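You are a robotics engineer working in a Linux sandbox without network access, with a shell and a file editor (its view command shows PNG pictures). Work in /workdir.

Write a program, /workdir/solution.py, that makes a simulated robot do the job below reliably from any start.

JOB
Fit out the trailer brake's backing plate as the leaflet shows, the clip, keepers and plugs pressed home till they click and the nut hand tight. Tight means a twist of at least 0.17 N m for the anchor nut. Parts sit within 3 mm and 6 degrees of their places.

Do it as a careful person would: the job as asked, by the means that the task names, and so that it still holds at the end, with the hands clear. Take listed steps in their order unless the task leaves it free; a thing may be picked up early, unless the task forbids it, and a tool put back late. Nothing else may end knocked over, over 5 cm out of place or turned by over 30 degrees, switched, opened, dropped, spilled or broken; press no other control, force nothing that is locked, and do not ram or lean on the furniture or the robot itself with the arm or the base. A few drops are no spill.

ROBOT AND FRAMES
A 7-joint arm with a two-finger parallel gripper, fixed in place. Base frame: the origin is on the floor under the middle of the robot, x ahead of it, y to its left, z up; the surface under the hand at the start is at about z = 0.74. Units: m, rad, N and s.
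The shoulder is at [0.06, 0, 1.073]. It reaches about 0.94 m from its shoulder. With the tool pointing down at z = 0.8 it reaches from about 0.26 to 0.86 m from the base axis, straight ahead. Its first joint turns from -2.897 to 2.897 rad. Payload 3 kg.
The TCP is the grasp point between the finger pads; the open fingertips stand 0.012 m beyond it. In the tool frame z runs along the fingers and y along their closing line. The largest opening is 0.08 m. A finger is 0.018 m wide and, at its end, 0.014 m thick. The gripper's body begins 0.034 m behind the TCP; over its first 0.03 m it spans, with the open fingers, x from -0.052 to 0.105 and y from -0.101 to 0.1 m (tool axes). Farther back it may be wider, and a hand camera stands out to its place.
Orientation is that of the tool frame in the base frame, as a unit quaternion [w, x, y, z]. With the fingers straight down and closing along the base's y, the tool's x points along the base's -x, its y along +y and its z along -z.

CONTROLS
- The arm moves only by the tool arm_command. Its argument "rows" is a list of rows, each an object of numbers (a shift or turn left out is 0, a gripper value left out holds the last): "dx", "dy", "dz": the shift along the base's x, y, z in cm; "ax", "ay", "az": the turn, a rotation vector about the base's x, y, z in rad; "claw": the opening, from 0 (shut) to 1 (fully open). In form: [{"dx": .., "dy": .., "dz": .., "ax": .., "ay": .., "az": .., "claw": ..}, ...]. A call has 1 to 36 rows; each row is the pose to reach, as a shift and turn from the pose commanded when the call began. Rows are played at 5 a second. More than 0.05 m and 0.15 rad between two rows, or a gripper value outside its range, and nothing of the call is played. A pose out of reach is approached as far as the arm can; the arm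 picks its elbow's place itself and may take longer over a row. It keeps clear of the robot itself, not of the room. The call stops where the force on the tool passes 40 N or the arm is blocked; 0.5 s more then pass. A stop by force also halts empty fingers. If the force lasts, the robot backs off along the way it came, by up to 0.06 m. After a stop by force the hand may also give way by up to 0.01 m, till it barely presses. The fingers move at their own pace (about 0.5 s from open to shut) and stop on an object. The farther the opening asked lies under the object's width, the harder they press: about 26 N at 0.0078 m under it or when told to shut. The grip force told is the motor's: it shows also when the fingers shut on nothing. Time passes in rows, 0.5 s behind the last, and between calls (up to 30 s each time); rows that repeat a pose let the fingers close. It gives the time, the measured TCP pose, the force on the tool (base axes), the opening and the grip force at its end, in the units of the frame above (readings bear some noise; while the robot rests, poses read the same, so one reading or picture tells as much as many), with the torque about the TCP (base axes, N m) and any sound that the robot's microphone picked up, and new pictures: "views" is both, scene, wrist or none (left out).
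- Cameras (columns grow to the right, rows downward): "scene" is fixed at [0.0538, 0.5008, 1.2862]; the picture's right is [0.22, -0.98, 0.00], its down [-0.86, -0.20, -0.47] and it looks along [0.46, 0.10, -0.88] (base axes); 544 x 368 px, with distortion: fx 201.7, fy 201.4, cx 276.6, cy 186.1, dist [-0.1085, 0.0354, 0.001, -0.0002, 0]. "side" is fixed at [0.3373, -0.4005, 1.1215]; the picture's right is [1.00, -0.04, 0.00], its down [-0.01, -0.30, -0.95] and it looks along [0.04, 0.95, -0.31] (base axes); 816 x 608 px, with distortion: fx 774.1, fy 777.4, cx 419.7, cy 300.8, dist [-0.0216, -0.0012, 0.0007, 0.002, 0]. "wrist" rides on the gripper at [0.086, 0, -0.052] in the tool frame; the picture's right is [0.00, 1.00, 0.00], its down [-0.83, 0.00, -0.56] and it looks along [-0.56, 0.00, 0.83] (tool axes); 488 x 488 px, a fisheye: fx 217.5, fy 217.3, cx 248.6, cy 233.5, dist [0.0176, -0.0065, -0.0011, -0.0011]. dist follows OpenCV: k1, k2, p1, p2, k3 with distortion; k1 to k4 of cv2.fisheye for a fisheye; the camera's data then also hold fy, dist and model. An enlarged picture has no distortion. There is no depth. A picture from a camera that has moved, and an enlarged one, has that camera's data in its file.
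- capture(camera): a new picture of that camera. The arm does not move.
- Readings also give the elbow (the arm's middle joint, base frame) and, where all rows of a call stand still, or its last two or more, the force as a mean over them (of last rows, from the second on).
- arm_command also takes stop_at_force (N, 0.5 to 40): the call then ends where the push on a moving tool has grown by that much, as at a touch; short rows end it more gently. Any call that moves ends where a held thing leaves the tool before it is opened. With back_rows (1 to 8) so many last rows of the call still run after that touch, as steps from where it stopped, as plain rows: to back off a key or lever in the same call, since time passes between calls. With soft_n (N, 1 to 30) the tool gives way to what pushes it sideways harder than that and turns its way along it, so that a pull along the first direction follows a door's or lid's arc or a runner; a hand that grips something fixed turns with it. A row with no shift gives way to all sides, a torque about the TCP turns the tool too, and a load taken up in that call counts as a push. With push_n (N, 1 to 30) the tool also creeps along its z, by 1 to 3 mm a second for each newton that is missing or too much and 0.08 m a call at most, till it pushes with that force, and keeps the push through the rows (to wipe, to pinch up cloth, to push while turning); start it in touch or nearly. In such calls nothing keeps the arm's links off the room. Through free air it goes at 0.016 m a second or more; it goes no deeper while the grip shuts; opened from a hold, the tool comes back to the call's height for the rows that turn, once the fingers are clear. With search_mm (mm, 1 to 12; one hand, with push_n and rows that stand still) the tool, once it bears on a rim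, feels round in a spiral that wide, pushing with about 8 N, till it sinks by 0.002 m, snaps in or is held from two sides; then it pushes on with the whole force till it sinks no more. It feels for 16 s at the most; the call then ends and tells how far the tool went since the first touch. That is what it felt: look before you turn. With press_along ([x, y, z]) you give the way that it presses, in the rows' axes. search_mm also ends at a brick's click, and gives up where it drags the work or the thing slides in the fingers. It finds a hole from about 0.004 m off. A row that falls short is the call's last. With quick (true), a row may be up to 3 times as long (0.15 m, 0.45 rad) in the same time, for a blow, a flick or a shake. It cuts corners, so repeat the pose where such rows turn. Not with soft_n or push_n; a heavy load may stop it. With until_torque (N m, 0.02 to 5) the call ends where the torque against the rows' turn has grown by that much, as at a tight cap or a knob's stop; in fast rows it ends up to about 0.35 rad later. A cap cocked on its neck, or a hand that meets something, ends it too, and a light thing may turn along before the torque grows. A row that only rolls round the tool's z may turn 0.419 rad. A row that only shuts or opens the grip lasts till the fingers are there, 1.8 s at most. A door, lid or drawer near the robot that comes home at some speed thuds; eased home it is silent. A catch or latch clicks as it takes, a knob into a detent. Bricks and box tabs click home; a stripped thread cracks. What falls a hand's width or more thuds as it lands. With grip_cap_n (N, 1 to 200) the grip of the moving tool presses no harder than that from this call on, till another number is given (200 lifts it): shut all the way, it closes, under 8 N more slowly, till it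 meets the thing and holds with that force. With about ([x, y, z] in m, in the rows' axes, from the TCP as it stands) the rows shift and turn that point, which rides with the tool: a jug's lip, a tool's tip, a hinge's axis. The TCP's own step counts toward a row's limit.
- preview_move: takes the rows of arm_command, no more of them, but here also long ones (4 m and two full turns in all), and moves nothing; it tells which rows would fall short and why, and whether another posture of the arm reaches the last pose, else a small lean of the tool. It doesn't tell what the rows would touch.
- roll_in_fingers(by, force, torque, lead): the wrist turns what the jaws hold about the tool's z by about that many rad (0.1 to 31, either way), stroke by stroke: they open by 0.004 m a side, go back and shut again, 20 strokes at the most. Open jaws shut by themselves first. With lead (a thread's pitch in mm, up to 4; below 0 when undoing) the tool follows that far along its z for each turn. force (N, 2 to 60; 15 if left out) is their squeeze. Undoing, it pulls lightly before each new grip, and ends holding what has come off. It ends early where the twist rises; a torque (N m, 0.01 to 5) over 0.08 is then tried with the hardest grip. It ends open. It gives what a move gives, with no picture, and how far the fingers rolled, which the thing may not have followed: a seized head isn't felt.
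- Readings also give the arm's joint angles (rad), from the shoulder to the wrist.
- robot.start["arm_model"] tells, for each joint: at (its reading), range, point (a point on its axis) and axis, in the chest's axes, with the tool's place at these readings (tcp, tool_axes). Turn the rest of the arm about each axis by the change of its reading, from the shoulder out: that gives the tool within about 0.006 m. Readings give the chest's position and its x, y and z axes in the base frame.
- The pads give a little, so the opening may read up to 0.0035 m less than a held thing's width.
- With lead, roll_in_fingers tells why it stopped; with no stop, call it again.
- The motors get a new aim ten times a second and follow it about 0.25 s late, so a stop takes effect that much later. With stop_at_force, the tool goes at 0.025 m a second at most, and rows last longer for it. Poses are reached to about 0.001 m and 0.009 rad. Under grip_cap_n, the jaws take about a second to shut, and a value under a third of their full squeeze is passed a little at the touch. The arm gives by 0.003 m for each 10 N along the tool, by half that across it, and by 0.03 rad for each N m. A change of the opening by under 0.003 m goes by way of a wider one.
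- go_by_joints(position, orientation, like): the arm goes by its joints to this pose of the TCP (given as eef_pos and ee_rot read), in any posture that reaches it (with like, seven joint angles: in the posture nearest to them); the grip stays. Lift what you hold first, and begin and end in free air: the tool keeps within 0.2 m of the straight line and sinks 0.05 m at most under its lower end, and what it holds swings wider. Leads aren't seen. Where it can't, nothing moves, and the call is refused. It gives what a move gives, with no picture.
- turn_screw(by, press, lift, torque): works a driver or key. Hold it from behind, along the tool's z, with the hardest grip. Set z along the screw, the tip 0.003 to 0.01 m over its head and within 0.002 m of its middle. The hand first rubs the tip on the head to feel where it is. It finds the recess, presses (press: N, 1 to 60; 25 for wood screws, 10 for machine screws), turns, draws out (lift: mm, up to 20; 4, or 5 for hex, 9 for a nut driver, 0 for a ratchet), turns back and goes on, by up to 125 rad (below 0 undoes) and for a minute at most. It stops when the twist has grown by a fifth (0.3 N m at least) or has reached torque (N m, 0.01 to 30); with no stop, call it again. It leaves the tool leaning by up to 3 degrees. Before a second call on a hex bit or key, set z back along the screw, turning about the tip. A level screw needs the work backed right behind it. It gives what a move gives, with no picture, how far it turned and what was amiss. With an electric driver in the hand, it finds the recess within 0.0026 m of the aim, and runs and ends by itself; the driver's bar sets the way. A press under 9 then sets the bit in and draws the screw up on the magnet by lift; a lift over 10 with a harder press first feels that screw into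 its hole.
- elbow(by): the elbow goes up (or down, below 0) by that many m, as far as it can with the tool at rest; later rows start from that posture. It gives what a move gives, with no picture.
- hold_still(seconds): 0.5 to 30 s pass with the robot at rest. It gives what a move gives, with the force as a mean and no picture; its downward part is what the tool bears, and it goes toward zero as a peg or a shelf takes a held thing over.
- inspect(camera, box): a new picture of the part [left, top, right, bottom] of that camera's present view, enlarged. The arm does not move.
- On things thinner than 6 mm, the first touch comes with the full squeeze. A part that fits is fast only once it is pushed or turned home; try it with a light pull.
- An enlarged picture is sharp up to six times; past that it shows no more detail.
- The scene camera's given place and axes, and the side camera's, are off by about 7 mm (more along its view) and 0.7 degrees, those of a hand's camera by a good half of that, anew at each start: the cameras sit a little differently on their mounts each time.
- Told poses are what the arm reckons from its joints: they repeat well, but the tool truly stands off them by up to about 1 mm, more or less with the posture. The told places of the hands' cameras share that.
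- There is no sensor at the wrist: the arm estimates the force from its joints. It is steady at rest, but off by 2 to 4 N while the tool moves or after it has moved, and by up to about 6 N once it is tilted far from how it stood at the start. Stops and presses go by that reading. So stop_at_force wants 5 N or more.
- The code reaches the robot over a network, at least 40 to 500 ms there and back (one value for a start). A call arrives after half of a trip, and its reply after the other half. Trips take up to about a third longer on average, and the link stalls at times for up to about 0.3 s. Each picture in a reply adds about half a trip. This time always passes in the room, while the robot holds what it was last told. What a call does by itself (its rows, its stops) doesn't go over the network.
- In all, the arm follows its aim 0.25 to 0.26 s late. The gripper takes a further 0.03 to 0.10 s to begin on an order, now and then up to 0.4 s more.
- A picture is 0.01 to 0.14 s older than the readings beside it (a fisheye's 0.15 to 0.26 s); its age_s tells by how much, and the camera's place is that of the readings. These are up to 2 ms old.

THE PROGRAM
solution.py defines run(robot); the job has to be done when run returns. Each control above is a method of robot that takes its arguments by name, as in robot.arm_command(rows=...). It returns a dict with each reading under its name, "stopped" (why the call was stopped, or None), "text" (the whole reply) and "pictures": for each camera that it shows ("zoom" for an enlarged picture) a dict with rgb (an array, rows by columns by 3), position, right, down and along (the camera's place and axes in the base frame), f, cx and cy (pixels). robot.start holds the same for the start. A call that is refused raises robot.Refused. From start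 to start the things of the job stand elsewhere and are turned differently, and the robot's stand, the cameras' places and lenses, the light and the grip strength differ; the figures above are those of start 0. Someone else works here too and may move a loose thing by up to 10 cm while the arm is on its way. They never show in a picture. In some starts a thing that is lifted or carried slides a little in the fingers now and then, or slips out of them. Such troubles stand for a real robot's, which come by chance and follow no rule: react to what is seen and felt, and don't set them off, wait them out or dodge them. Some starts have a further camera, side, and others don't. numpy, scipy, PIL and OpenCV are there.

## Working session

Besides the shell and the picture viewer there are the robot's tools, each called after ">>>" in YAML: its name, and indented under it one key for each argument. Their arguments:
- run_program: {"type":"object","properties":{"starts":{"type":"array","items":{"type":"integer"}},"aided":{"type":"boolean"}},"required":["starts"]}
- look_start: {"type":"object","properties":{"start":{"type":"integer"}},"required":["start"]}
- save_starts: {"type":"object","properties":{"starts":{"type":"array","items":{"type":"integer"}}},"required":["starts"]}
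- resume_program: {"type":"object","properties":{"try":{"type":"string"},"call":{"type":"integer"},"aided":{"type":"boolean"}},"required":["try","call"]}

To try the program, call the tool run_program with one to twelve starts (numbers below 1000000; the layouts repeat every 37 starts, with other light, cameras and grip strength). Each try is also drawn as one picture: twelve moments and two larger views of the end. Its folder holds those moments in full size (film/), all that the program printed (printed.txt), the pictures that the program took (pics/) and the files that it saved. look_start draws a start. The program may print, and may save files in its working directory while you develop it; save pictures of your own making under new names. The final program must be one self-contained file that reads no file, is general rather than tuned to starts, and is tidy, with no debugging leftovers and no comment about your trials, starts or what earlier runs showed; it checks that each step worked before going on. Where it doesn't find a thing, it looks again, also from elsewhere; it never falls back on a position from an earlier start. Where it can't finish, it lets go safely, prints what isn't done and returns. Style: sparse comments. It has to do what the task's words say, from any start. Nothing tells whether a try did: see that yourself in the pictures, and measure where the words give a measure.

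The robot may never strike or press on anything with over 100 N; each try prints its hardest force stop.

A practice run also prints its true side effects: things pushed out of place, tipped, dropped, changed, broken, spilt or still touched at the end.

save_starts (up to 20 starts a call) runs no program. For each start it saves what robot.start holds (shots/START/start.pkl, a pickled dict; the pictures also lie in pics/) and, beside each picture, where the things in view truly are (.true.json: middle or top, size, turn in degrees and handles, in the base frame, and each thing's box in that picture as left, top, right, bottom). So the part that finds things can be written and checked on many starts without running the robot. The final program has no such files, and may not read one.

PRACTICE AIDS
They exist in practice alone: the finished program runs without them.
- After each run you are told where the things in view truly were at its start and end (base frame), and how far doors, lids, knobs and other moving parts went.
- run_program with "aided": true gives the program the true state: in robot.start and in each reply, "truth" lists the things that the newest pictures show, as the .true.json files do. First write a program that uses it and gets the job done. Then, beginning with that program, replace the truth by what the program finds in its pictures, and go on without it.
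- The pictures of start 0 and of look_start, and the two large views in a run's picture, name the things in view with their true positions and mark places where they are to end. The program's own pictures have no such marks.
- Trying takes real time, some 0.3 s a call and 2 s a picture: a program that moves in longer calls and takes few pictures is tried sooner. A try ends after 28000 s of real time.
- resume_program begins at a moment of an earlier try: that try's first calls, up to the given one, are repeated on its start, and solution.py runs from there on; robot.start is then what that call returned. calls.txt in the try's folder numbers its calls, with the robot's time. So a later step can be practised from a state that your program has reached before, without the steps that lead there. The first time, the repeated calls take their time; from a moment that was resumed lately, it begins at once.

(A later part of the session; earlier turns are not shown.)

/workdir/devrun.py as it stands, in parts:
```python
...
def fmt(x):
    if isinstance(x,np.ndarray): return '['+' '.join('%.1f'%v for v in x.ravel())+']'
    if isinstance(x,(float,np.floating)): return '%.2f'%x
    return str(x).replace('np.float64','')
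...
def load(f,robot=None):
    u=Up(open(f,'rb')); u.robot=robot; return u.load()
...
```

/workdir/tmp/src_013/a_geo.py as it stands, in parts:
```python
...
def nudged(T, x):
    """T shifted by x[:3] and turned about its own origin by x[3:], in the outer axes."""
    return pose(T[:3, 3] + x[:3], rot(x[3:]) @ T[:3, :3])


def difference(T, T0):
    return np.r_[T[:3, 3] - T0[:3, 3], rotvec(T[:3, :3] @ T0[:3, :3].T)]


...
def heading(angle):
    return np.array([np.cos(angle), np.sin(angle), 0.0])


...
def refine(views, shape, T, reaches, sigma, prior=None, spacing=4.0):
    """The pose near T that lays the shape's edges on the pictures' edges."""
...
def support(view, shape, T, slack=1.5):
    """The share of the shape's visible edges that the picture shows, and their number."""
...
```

```bash
cd /workdir && ls runs | tail -30; ls runs/016_start16; sed -n 1,60p runs/016_start16/log.txt | cut -c1-220; python3 -c "
import json
d=json.load(open('shots/16/pics/000_scene.true.json')) if __import__('os').path.exists('shots/16/pics/000_scene.true.json') else None
print(d if d is None else [ (t.get('name'),t.get('size'),t.get('centre')) for t in (d if isinstance(d,list) else d.get('things',[]))])
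"
```

```text
012_start0
012_start13
012_start19
012_start3
013_start1
013_start13
013_start4
013_start8
014_start1
014_start10
014_start11
014_start12
014_start13
014_start14
014_start19
014_start2
014_start5
014_start6
014_start7
014_start9
015_start11
015_start2
016_start15
016_start16
016_start17
016_start18
016_start2
016_start20
016_start21
016_start22
calls.log
calls.txt
film
film.png
keep
log.txt
pics
printed.txt
solution.py
start.pkl
state
  34    50 plate [393.2 415.5 761.0] [-0.7 -4.1 0.3 4.1 -4.2 -1.7] True
  34    50 stock 17 grey shoe [297.5 24.5] 1 q0.80; brown shoe [-390.5 87.0] 0 q0.78; lever [-186.8 48.0] 1 q0.76; magnet [-245.7 -141.3] 0 q0.79; washer [170.0 -125.0] 0 q0.82; adjuster [418.5 -41.7] 84 q0.71; keeper [2
  34    50 ===== 0 lever cpu 13.52
  39    73 examine lever [('lever', (0.77))] moved [-0.5 -0.5 0.3] tilt 0.80 gap -0.48
  41    76 pregrasp 0.71 shift [-0.6 -0.2 -1.1] astray 0.79 tool tilt 0.80 hold [0.0 59.9 13.2] open 26.00
  44    83 gripped [-0.3 -0.9 0.6 -4.0 -1.3 -0.2] 19.50 18.00 [1.1 -0.7 -0.1]
  46    86 in hand 0.81 [-0.4 -0.5 1.0 -2.8 -6.5 10.0] 19.50
  46    86 DROP lever [-104.9 -1.1 89.5]
  48    91 travel failed left the tool
  49    93 lost lever [-57.8 -15.7 89.3]
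  76   135 on plate [-96.3 17.6 25.7] 0.80 0.54
  80   160 examine lever [('lever', (0.65))] moved [-0.6 -0.8 12.1] tilt 8.80 gap 6.39
  80   160 stock 16 grey shoe [297.3 24.6] 1 q0.80; brown shoe [-390.2 87.0] 1 q0.77; magnet [-245.6 -141.3] 0 q0.79; washer [169.8 -125.0] 0 q0.82; adjuster [419.1 -41.3] 87 q0.62; keeper [248.7 178.0] 0 q0.83; keeper [
  80   160 TRUTH lever [-95.3 14.3 37.0] 9 -46.00 seen
  86   172 examine lever [('lever', (0.66))] moved [-0.0 -0.1 0.4] tilt 8.70 gap 6.87
  88   178 pregrasp 0.65 shift [-0.3 -0.2 -1.1] astray 0.89 tool tilt 22.40 hold [-2.0 -59.9 16.4] open 26.00
  91   185 gripped [0.0 -0.2 -0.1 -1.1 -1.7 1.2] 19.00 18.00 [0.2 -0.1 0.1]
  93   188 in hand 0.85 [-2.3 0.5 0.5 2.0 -8.9 -16.0] 19.00
  95   191 in hand 0.85 [-0.2 0.3 0.4 0.8 -6.4 -6.1] 19.00
  96   191 sight [-0.8 -0.2 -0.3 -0.1 -1.2 0.4]
  99   197 aligned [-0.4 -0.1 0.4 4.6 -2.5 2.1] early 0
 100   199 inserted [0.5 -0.6 19.3 4.6 -2.5 2.1] stopped in row 9: the force on the tool changed by as much as was asked; the commanded pose now lies on the row's line, as far along as the tool got [-0.5 -1.2 0.2]
 101   201 inserted [-0.2 -0.6 12.9 4.6 1.7 -0.4] stopped in row 6: the held thing left the tool; the commanded pose is now the measured one [-0.2 -1.4 -0.1]
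 102   203 lost lever [-59.1 6.2 29.8]
 131   250 on plate [-45.1 8.8 25.6] 1.20 0.72
 135   274 examine lever [('lever', (0.71))] moved [-0.5 0.4 0.6] tilt 0.40 gap -10.27
 135   274 stock 17 grey shoe [296.8 24.1] 1 q0.83; brown shoe [-391.5 86.7] 1 q0.75; magnet [-246.1 -141.0] 0 q0.79; washer [169.6 -124.7] 0 q0.86; adjuster [418.3 -41.6] 84 q0.67; keeper [156.7 183.6] 0 q0.81; keeper [
 135   274 TRUTH lever [-45.1 6.6 25.0] 0 -43.00 seen
 139   281 examine lever [('lever', (0.72))] moved [-0.4 -0.7 -0.3] tilt 0.90 gap -11.00
 141   285 pregrasp 0.66 shift [-0.4 -0.0 -0.4] astray 0.31 tool tilt 0.90 hold [0.0 59.9 13.2] open 26.00
 144   291 gripped [-0.0 -0.1 0.8 -7.1 1.4 -0.2] 18.60 18.00 [-0.6 -0.4 0.3]
 146   294 in hand 0.83 [-0.2 -0.2 0.6 -6.9 0.1 -4.0] 18.60
 148   297 in hand 0.86 [0.1 -0.1 -0.1 -4.2 5.1 0.3] 18.50
 149   297 sight [-0.1 1.1 -1.9 1.0 0.4 0.2]
 152   303 aligned [-0.0 -0.8 -0.0 6.9 4.6 -8.6] early 0
 153   306 inserted [-0.1 0.3 21.7 1.1 3.2 -6.2] stopped in row 9: the force on the tool changed by as much as was asked; the commanded pose now lies on the row's line, as far along as the tool got [-0.6 0.8 -2.7]
 154   307 inserted [0.2 0.2 21.4 -2.8 2.2 -8.6] stopped in row 4: the force on the tool changed by as much as was asked; the commanded pose now lies on the row's line, as far along as the tool got [-0.9 1.5 -2.2]
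 157   310 in hand 0.84 [0.3 -0.1 1.6 9.5 120.4 7.7] 18.60
 159   313 in hand 0.85 [0.1 -0.0 0.1 4.1 6.9 -1.3] 18.60
 160   313 sight [-0.3 1.4 -1.4 1.0 0.4 0.6]
 163   319 aligned [0.3 1.1 0.1 -0.7 8.6 1.2] early 0
 164   321 inserted [1.1 0.2 21.4 1.7 7.0 -1.3] stopped in row 9: the force on the tool changed by as much as was asked; the commanded pose now lies on the row's line, as far along as the tool got [-0.6 -1.3 -2.7]
 165   323 inserted [0.9 0.5 21.0 -1.7 4.1 -1.0] stopped in row 4: the force on the tool changed by as much as was asked; the commanded pose now lies on the row's line, as far along as the tool got [-1.0 -1.0 -3.0]
 166   339 felt [-5.1 2.9 14.7 -19.1 -11.3 -40.8] stopped in row 2: it sank and bears again, or is held from two sides; the commanded pose is now the measured one [0.4 -0.8 -2.6]
 167   340 inserted [-0.3 0.8 13.3 -17.9 -4.5 -28.5] stopped in row 5: the force on the tool changed by as much as was asked; the commanded pose now lies on the row's line, as far along as the tool got [-0.1 0.3 -3.5]
 168   343 inserted [0.1 -0.1 0.9 1.8 5.0 -7.1] None [-2.4 -0.8 3.2]
 171   347 check 0.31 0.37 [-0.4 -0.0 0.4 -1.2 1.7 0.7]
 171   347 ===== 1 green spring cpu 83.85
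 175   355 examine green spring [('green spring', (0.72))] moved [-0.3 -0.5 0.1] tilt 0.00 gap 0.04
 177   358 pregrasp 0.02 shift [0.2 0.2 -0.1] astray 0.29 tool tilt 0.00 hold [0.0 -0.0 7.5] open 29.80
 177   358 no take True
 181   364 examine green spring [('green spring', (0.07))] moved [-0.4 -3.7 4.8] tilt 90.00 gap -0.01
 207   410 examine green spring [('green spring', (0.69))] moved [-0.1 -0.5 0.2] tilt 0.00 gap -0.01
 207   410 stock 17 grey shoe [296.7 24.8] 1 q0.84; brown shoe [-391.4 87.1] 1 q0.83; magnet [-246.4 -140.9] 0 q0.82; washer [168.9 -124.4] 0 q0.81; adjuster [418.4 -41.5] 83 q0.65; keeper [156.3 183.2] 0 q0.82; keeper [
 207   410 TRUTH green spring [-181.5 -120.0 -6.0] 0 120.00 seen
 211   416 examine green spring [('green spring', (0.68))] moved [-0.2 0.2 0.0] tilt 0.00 gap -0.00
 213   419 pregrasp 0.74 shift [-0.8 -0.7 -1.2] astray 0.47 tool tilt 0.00 hold [0.0 0.0 7.5] open 29.80
 216   425 gripped [-0.1 -0.0 0.5 2.6 -0.2 -1.2] 20.90 21.80 [0.9 -0.6 0.3]
 218   428 in hand 0.93 [0.1 0.2 0.8 0.1 -1.4 -0.0] 20.90
 220   432 in hand 0.83 [-0.0 0.0 -0.0 -0.0 -8.6 -0.0] 20.90
[('curved magnet lever', [0.081, 0.141, 0.051], [0.294, 0.579, 0.782]), ('short green spring', [0.022, 0.022, 0.012], [0.19, 0.508, 0.755]), ('round brake magnet', [0.05, 0.05, 0.02], [0.12, 0.487, 0.759]), ('brown lined brake shoe', [0.108, 0.223, 0.04], [0.178, 0.752, 0.769]), ('grey lined brake shoe', [0.108, 0.223, 0.04], [0.619, 0.221, 0.769]), ('star wheel adjuster', [0.08, 0.028, 0.028], [0.659, 0.088, 0.754]), ('spring seat', [0.022, 0.022, 0.006], [0.589, 0.373, 0.76]), ('red hold down spring', [0.017, 0.017, 0.022], [0.675, 0.162, 0.76]), ('spring seat', [0.022, 0.022, 0.006], [0.622, 0.339, 0.76]), ('red hold down spring', [0.017, 0.017, 0.022], [0.595, 0.083, 0.76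]), ('wide anchor washer', [0.044, 0.044, 0.004], [0.424, 0.205, 0.759]), ('white magnet clip', [0.018, 0.018, 0.014], [0.199, 0.575, 0.756]), ('gold spring keeper', [0.022, 0.022, 0.011], [0.694, 0.363, 0.746]), ('rubber blanking plug', [0.022, 0.022, 0.019], [0.443, 0.084, 0.749]), ('gold spring keeper', [0.022, 0.022, 0.011], [0.632, 0.432, 0.746]), ('rubber blanking plug', [0.022, 0.022, 0.019], [0.207, 0.321, 0.751])]
```

```bash
cd /workdir && cat ed.py dev.py | head -80; cat show.py | head -60; cat t17.py | head -40; grep -n "bench.plate\|self.plate" src/*.py | cut -c1-170; nproc
```

```text
A,B,C,D,E,F=['/workdir/src/'+x for x in ('a_geo.py','b_models.py','c_arm.py','d_see.py','e_plan.py','f_job.py')]
def sub(f,a,b,n=1):
    s=open(f).read(); assert s.count(a)>=1,(f,a); assert n==0 or s.count(a)==n,(f,a,s.count(a)); open(f,'w').write(s.replace(a,b))
def between(f,a,b,new):
    """replace from the start of a up to (not including) b; b=None: to the end"""
    s=open(f).read(); assert s.count(a)==1,(f,a,s.count(a)); i=s.index(a); j=len(s) if b is None else s.index(b,i+1)
    open(f,'w').write(s[:i]+new+s[j:])
import sys,glob,pickle,json,types,os
import numpy as np, cv2
from mont import mont
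def source():
    return ''.join(open(f).read() for f in sorted(glob.glob('/workdir/src/*.py')))
def load():
    m=types.ModuleType('sol'); sys.modules['sol']=m
    for f in sorted(glob.glob('/workdir/src/*.py')): exec(compile(open(f).read(),f,'exec'),m.__dict__)
    return m
S=load()
def overlay(view,items,scale=1,spacing=4):
    im=cv2.resize(view.rgb,None,fx=scale,fy=scale,interpolation=cv2.INTER_CUBIC).copy()
    cols=[(255,0,255),(0,255,255),(255,255,0),(0,255,0)]
    for n,(shape,T) in enumerate(items):
        i,t=S.outline(view,shape,T,spacing)
        if len(i)==0: continue
        p,_=S.edge_points(shape,i,t)
        for u in view.project(S.apply(T,p)):
            x,y=np.round((u+.5)*scale-.5).astype(int)
            k=1+(scale>1); im[max(y,0):y+k,max(x,0):x+k]=cols[n%4]
    return im
def ortho(view,T,half,res,z=0):
    n=int(2*half/res); g=(np.arange(n)-n/2)*res
    P=np.stack(np.broadcast_arrays(g[None,:],-g[:,None],z),-1)
    return S.sample(view.rgb,view.project(S.apply(T,P)))
def grid(im,half,res,step):
    im=im.copy(); n=im.shape[0]
    for v in np.arange(-int(half/step)*step,half,step):
        k=int(round(n/2+v/res))
        if 0<=k<n:
            im[::4,k]=(255,255,0); im[k,::4]=(255,255,0)
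            cv2.putText(im,'%d'%round(v*1000),(k+1,10),0,0.33,(255,255,255)); cv2.putText(im,'%d'%round(-v*1000),(0,k-2),0,0.33,(255,255,255))
    return im
def tri(views,pxs):
    A=np.zeros((3,3));b=np.zeros(3)
    for v,p in zip(views,pxs):
        d=v.rays(np.array(p,float)); M=np.eye(3)-np.outer(d,d); A+=M; b+=M@v.cam[:3,3]
    return np.linalg.solve(A,b)
from PIL import Image
def pics(run,pat='*'):
    out=[]
    for f in sorted(glob.glob(f'{run}/pics/{pat}.png')):
        p=json.load(open(f[:-3]+'json')); p['rgb']=np.array(Image.open(f).convert('RGB')); p['name']=os.path.basename(f)[:-4]; out.append(p)
    return out
_a=np.arctan2(0.5626,0.8267)
MOUNT=S.pose([0.0865,0,-0.052],np.array([[0,1,0],[-np.cos(_a),0,-np.sin(_a)],[-np.sin(_a),0,np.cos(_a)]]).T)
NAMES={'curved magnet lever':'lever','short green spring':'green spring','round brake magnet':'magnet','brown lined brake shoe':'brown shoe','grey lined brake shoe':'grey shoe','star wheel adjuster':'adjuster','spring seat':'seat','red hold down spring':'red spring','wide anchor washer':'washer','white magnet clip':'clip','gold spring keeper':'keeper','rubber blanking plug':'plug','anchor nut':'nut'}
STARTS=(0,1,3,4,7,8,10,13,18,23,24)
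def truth(s):
    seen={}
    for f in glob.glob(f'/workdir/shots/{s%37}/pics/*.true.json'):
        for t in json.load(open(f))['things']:
            if t['name'] in NAMES: seen[(t['name'],tuple(t['centre']))]=(NAMES[t['name']],np.array(t['centre']),t['tilt'],t['yaw'])
    return list(seen.values())
def data(s):
    d=pickle.load(open(f'/workdir/runs/009_start{s}/log2.pkl','rb'))
    for v in d['survey']+d['fish']+d['calib']:
        v.blockers=[]; v.hand=(S.hand_shape(0.08),v.tool); v.covered=None; v.known=np.ones((488,488),bool); v.white=np.zeros(3)
    w=S.plate_grey(d['calib'],d['P'])
    for v in d['survey']+d['fish']+d['calib']: v.white=w
    return d
np.set_printoptions(suppress=True,linewidth=170)
import sys,glob
from devrun import *
from dev import overlay,Image
run=glob.glob(f'/workdir/runs/{sys.argv[1]}')[0]
fs=[f for pat in sys.argv[2:] for f in sorted(glob.glob(f'{run}/keep/{pat}.pkl'))]
ims=[]
for f in fs:
    d=load(f); a=d['a']
    for v in d['views'][:2]:
        if d['tag']=='sight': items=[(PLATE,a[0])]+([(KINDS['lever'].shape,a[0]@d['lever'])] if d['lever'] is not None else [])
        elif d['tag']=='examine': items=[(KINDS[a[2]].shape,a[3])]
        elif d['tag'] in('survey','plate'): items=[]
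        else: items=[(KINDS[a[0]].shape,a[2])]
        im=overlay(v,items,1,7); cv2.putText(im,f.split('/')[-1][:-4],(4,14),0,0.5,(255,255,0)); ims.append(np.pad(im,((0,488-im.shape[0]),(0,488-im.shape[1]),(0,0))))
n=min(len(ims),4 if len(ims)>9 else 3); ims+=[ims[0]*0]*(-len(ims)%n)
im=np.vstack([np.hstack(ims[k:k+n]) for k in range(0,len(ims),n)])
if n==4: im=cv2.resize(im,None,fx=0.75,fy=0.75,interpolation=cv2.INTER_AREA)
Image.fromarray(im).save('/workdir/tmp/s.png')
import sys,glob
from devrun import *
for f in sorted(glob.glob(f'/workdir/runs/{sys.argv[1]}/keep/*_examine.pkl')):
    d=load(f); a=d['a']; kind=KINDS[a[2]]
    if not kind.round: continue
    b=Bench(d['plate']); b.parts=d['parts']
    for p in b.parts:
        if p.fitted: b.build_on(b.local(apply(p.T,p.kind.cloud)))
    near=apply(a[1],KINDS[a[0]].middle)
    p=recognise(b,d['views'],kind,near,0.008,fine=True)
    old=np.mean([Judge(b,v,kind,near,0.008).rate(a[3]) for v in d['views']])
    dd=norm(p.T[:3,3]-a[3][:3,3])/MM
    if dd>0.7 or abs(tilt_of(p.T)-tilt_of(a[3]))>5: print(f[14:-12],kind.name,fmt(b.local(p.centre)/MM),'d %.1f'%dd,'tilt',tilt_of(a[3]),tilt_of(p.T),'q %.2f %.2f'%(old,p.quality))
src/d_see.py:85:        self.plate, self.parts, self.leaflet = plate, [], None
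src/d_see.py:109:        return apply(inv(self.plate), points)
src/d_see.py:145:        u, v, _ = np.moveaxis(self.local(view.on_level(px, self.plate[2, 3] + TABLE)), -1, 0)
src/d_see.py:150:        off_centre = norm(self.local(view.on_level(px, self.plate[2, 3] + 2 * MM)))
src/d_see.py:165:        return [(p.kind.shape, p.T) for p in near] + [(PLATE_FITTINGS, self.plate)] * int(self.on_plate(centre, 0.015))
src/d_see.py:398:        self.points = apply(bench.plate, np.dstack([self.grid, np.full(self.grid.shape[:2], level)]))
src/d_see.py:464:            best = fit[at], pose(mosaic.points[at], bench.plate[:3, :3] @ rot(yaw * Z))
src/d_see.py:512:    for seed in (apply(bench.plate, [u, v, 0.012]) for u in marks for v in marks):
src/e_plan.py:23:        self.into = inv(bench.plate)
src/e_plan.py:349:        points = apply(self.bench.plate, grid)
src/f_job.py:55:            return P[2, 3] + (points @ P[2, :3]).min() - self.bench.plate[2, 3]
src/f_job.py:148:        rim = apply(bench.plate, [PLATE_RADIUS * heading(a) + 0.02 * Z for a in np.arange(8) * np.pi / 4])
src/f_job.py:150:            over = apply(bench.plate, 0.045 * heading(turn + self.surveys))
src/f_job.py:171:        views = self.sweep(self.bench.plate, along, across)
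src/f_job.py:239:            toward = bearing(bench.plate[:3, 3] - self.arm.shoulder)
src/f_job.py:349:        log("nudge", plan and (plan[1], self.bench.plate[:3, :3].T @ plan[2] / MM, tilt_of(plan[0] @ FLIPPED)))  # dev
src/f_job.py:394:        plate = self.bench.plate if plate is None else plate
src/f_job.py:403:        plate = self.bench.plate
src/f_job.py:406:        plate = refine(views, PLATE, plate, (6, 4, 3), sigma, self.bench.plate)
src/f_job.py:413:        log("sight", difference(plate, self.bench.plate) / MM,  # dev
src/f_job.py:581:            over = apply(self.bench.plate, [0, -0.16, 0.26])
2
```

```bash
cd /workdir && cat > t20.py <<'E'
import sys,glob
from devrun import *
def wide(view,plate):
    sigma=[0.02,0.02,0.0005,0.0005,0.0005,0.2]
    starts=[nudged(plate,np.r_[r*heading(a),0,0,0]) for r,n in ((0,1),(0.01,6)) for a in np.arange(n)*2*np.pi/n]
    fits=[refine([view],PLATE,T,(12,8,5,3,2),sigma,spacing=6) for T in starts]
    return max(fits,key=lambda T:support(view,PLATE,T)[0])
for f in sorted(glob.glob(f'/workdir/runs/{sys.argv[1]}/keep/*_sight.pkl'))[::int(sys.argv[2])]:
    d=load(f); v=d['views'][0]; t=time.time()
    s0=support(v,PLATE,d['a'][0]); T=wide(v,d['plate']); s1=support(v,PLATE,T)
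    print(f[14:-10],'%.2f %.2f'%(s0[0],s1[0]),s0[1],fmt(difference(T,d['plate'])/MM),'%.1fs'%(time.time()-t))
E
export OMP_NUM_THREADS=1; python3 t20.py 016_start16 1 | head -30; python3 t20.py '014_start*' 5
```

```text
016_start16/keep/0096 0.65 0.65 1484 [-0.9 -0.3 -0.4 0.0 -0.0 0.1] 0.6s
016_start16/keep/0149 0.44 0.75 1656 [-5.7 5.4 -0.3 0.0 0.0 -15.5] 0.6s
016_start16/keep/0160 0.43 0.73 1659 [-5.6 5.4 -0.3 0.0 0.0 -13.9] 0.6s
016_start16/keep/0221 0.45 0.72 1765 [-5.2 5.5 -0.1 0.0 -0.0 -13.7] 0.7s
016_start16/keep/0232 0.45 0.74 1676 [-5.5 5.7 -0.1 0.0 0.0 -11.5] 0.7s
016_start16/keep/0255 0.43 0.72 1339 [-5.2 5.2 -0.1 -0.0 0.0 -14.6] 0.6s
016_start16/keep/0262 0.44 0.72 1334 [-5.2 5.1 -0.1 -0.0 0.0 1.3] 0.6s
016_start16/keep/0362 0.47 0.75 1264 [-5.1 4.9 -0.0 -0.0 0.0 -14.2] 0.6s
016_start16/keep/0371 0.46 0.75 1264 [-5.2 5.0 -0.2 -0.0 0.0 -13.6] 0.6s
016_start16/keep/0396 0.53 0.71 1463 [-5.2 5.1 -0.1 -0.0 -0.0 -15.4] 0.6s
016_start16/keep/0405 0.52 0.71 1345 [-5.1 5.2 -0.1 -0.0 -0.0 -15.4] 0.6s
016_start16/keep/0525 0.37 0.73 1558 [-5.4 5.5 -0.3 0.0 0.0 -12.3] 0.7s
016_start16/keep/0534 0.36 0.74 1570 [-5.5 5.7 -0.1 0.0 -0.0 -12.2] 0.7s
016_start16/keep/0709 0.54 0.75 1601 [-5.0 5.3 -0.3 0.0 -0.0 -12.7] 0.6s
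016_start16/keep/0731 0.57 0.77 922 [-5.2 5.7 -0.3 0.0 0.0 -13.5] 0.5s
016_start16/keep/0743 0.69 0.76 888 [-5.4 5.8 -0.3 0.0 0.0 -14.0] 0.5s
016_start16/keep/0755 0.72 0.76 892 [-5.2 5.8 -0.3 0.0 0.0 -14.2] 0.5s
016_start16/keep/0782 0.63 0.77 910 [-5.2 5.8 -0.2 0.0 0.0 -13.4] 0.5s
016_start16/keep/0791 0.73 0.79 901 [-5.2 5.8 -0.2 0.0 0.0 -15.7] 0.5s
016_start16/keep/0815 0.56 0.72 597 [-4.5 5.4 0.0 0.0 0.0 -7.5] 0.5s
016_start16/keep/0824 0.58 0.72 569 [-4.5 5.1 -0.0 0.0 0.0 -11.0] 0.5s
016_start16/keep/1269 0.33 0.75 780 [-5.2 5.4 -0.3 0.0 -0.0 -10.8] 0.5s
016_start16/keep/1278 0.33 0.74 774 [-5.4 5.5 -0.3 0.0 -0.0 -13.1] 0.5s
016_start16/keep/1290 0.33 0.75 777 [-5.2 5.4 -0.2 0.0 -0.0 -12.0] 0.5s
016_start16/keep/1302 0.33 0.75 794 [-5.2 5.2 -0.3 0.0 -0.0 -12.3] 0.5s
016_start16/keep/1329 0.36 0.76 777 [-5.0 5.4 -0.2 0.0 -0.0 -12.5] 0.5s
016_start16/keep/1336 0.33 0.75 793 [-5.2 5.5 -0.3 0.0 -0.0 -13.0] 0.5s
016_start16/keep/1347 0.37 0.75 780 [-5.2 5.4 -0.2 0.0 -0.0 -11.9] 0.5s
016_start16/keep/1359 0.33 0.74 788 [-5.1 5.6 -0.3 0.0 -0.0 -12.9] 0.5s
016_start16/keep/1386 0.49 0.70 760 [-5.0 5.0 -0.0 -0.0 0.0 -12.9] 0.4s
014_start1/keep/0065 0.67 0.67 1453 [-0.1 0.0 -0.3 0.0 0.0 -0.3] 0.5s
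014_start1/keep/0168 0.76 0.77 657 [0.5 -0.6 -0.1 0.0 -0.0 1.5] 0.6s
014_start1/keep/0289 0.74 0.73 589 [0.7 -0.0 0.0 -0.0 -0.0 -0.5] 0.5s
014_start1/keep/0475 0.82 0.83 770 [-0.4 0.8 -0.1 -0.0 0.0 -1.6] 0.8s
014_start10/keep/0134 0.80 0.79 922 [-0.3 -0.2 -0.3 0.0 0.0 2.2] 0.6s
014_start10/keep/0257 0.77 0.78 774 [0.1 0.2 0.2 -0.0 -0.0 2.1] 0.7s
014_start10/keep/0462 0.79 0.79 619 [0.7 0.0 -0.1 -0.0 0.0 0.5] 0.7s
014_start11/keep/0126 0.74 0.75 1327 [0.3 -0.3 -0.3 -0.0 -0.0 -1.5] 0.7s
014_start11/keep/0302 0.76 0.76 745 [0.1 -0.8 -0.1 0.0 -0.0 0.2] 0.6s
014_start11/keep/0407 0.73 0.72 716 [-0.1 0.0 -0.2 0.0 -0.0 -5.4] 0.7s
014_start12/keep/0090 0.70 0.70 1235 [0.0 0.4 -0.1 0.0 -0.0 1.3] 0.6s
014_start12/keep/0245 0.75 0.74 903 [-0.1 1.0 -0.1 0.0 -0.0 0.3] 0.7s
014_start12/keep/0437 0.77 0.78 804 [-0.4 0.1 -0.0 0.0 -0.0 3.8] 0.8s
014_start13/keep/0069 0.69 0.73 1666 [-0.5 0.0 -0.2 0.0 -0.0 1.1] 0.7s
014_start13/keep/0189 0.81 0.82 954 [0.2 0.4 -0.2 0.0 0.0 0.7] 0.7s
014_start13/keep/0328 0.70 0.69 623 [-0.4 -0.1 0.0 0.0 0.0 -0.9] 0.6s
014_start13/keep/0429 0.75 0.75 538 [0.0 0.2 -0.1 0.0 -0.0 0.1] 0.8s
014_start14/keep/0130 0.76 0.76 930 [-0.1 0.0 -0.2 0.0 0.0 -0.9] 0.6s
014_start14/keep/0239 0.79 0.80 733 [-0.3 0.5 -0.1 0.0 -0.0 -0.9] 0.7s
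014_start14/keep/0343 0.72 0.73 638 [0.0 -0.7 -0.1 0.0 -0.0 0.0] 0.8s
014_start19/keep/0128 0.67 0.66 1691 [-0.0 0.1 -0.3 -0.0 0.0 -0.4] 0.9s
014_start19/keep/0235 0.75 0.75 666 [-0.1 -0.7 -0.0 -0.0 -0.0 -0.5] 0.6s
014_start19/keep/0338 0.79 0.81 608 [0.3 0.1 0.0 -0.0 -0.0 2.6] 0.8s
014_start2/keep/0069 0.67 0.68 1678 [0.2 0.6 -0.4 0.0 0.0 -0.1] 0.7s
014_start2/keep/0171 0.83 0.82 947 [0.6 0.8 -0.1 0.0 0.0 -1.8] 0.7s
014_start2/keep/0348 0.79 0.79 759 [0.8 0.4 -0.0 -0.0 0.0 0.8] 0.7s
014_start5/keep/0126 0.74 0.74 1524 [-0.1 0.6 -0.2 0.0 -0.0 -1.8] 0.7s
014_start5/keep/0251 0.75 0.76 931 [0.0 -0.0 -0.2 -0.0 -0.0 -0.2] 0.7s
014_start5/keep/0357 0.73 0.74 612 [0.1 -0.2 -0.0 -0.0 -0.0 0.3] 0.6s
014_start6/keep/0048 0.66 0.66 1559 [0.3 0.1 -0.3 -0.0 0.0 -0.5] 0.6s
014_start6/keep/0153 0.80 0.79 625 [0.6 -0.6 -0.0 -0.0 0.0 1.7] 0.6s
014_start6/keep/0263 0.76 0.76 746 [0.1 -0.2 -0.0 -0.0 -0.0 0.9] 0.7s
014_start6/keep/0401 0.88 0.88 744 [0.9 0.3 -0.1 -0.0 -0.0 -0.7] 0.8s
014_start7/keep/0129 0.75 0.75 796 [-0.5 0.2 -0.1 -0.0 0.0 -1.0] 0.6s
014_start7/keep/0300 0.74 0.74 811 [-0.6 -0.2 0.0 0.0 -0.0 -0.7] 0.7s
014_start7/keep/0403 0.74 0.76 612 [0.4 -0.5 0.1 0.0 -0.0 -0.7] 0.6s
014_start9/keep/0126 0.71 0.72 1229 [0.4 -0.3 -0.0 -0.0 0.0 7.3] 0.6s
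014_start9/keep/0251 0.72 0.71 777 [0.1 -0.4 0.0 -0.0 0.0 0.4] 0.6s
014_start9/keep/0432 0.74 0.75 748 [-0.9 -0.8 -0.0 0.0 -0.0 5.0] 0.7s
```

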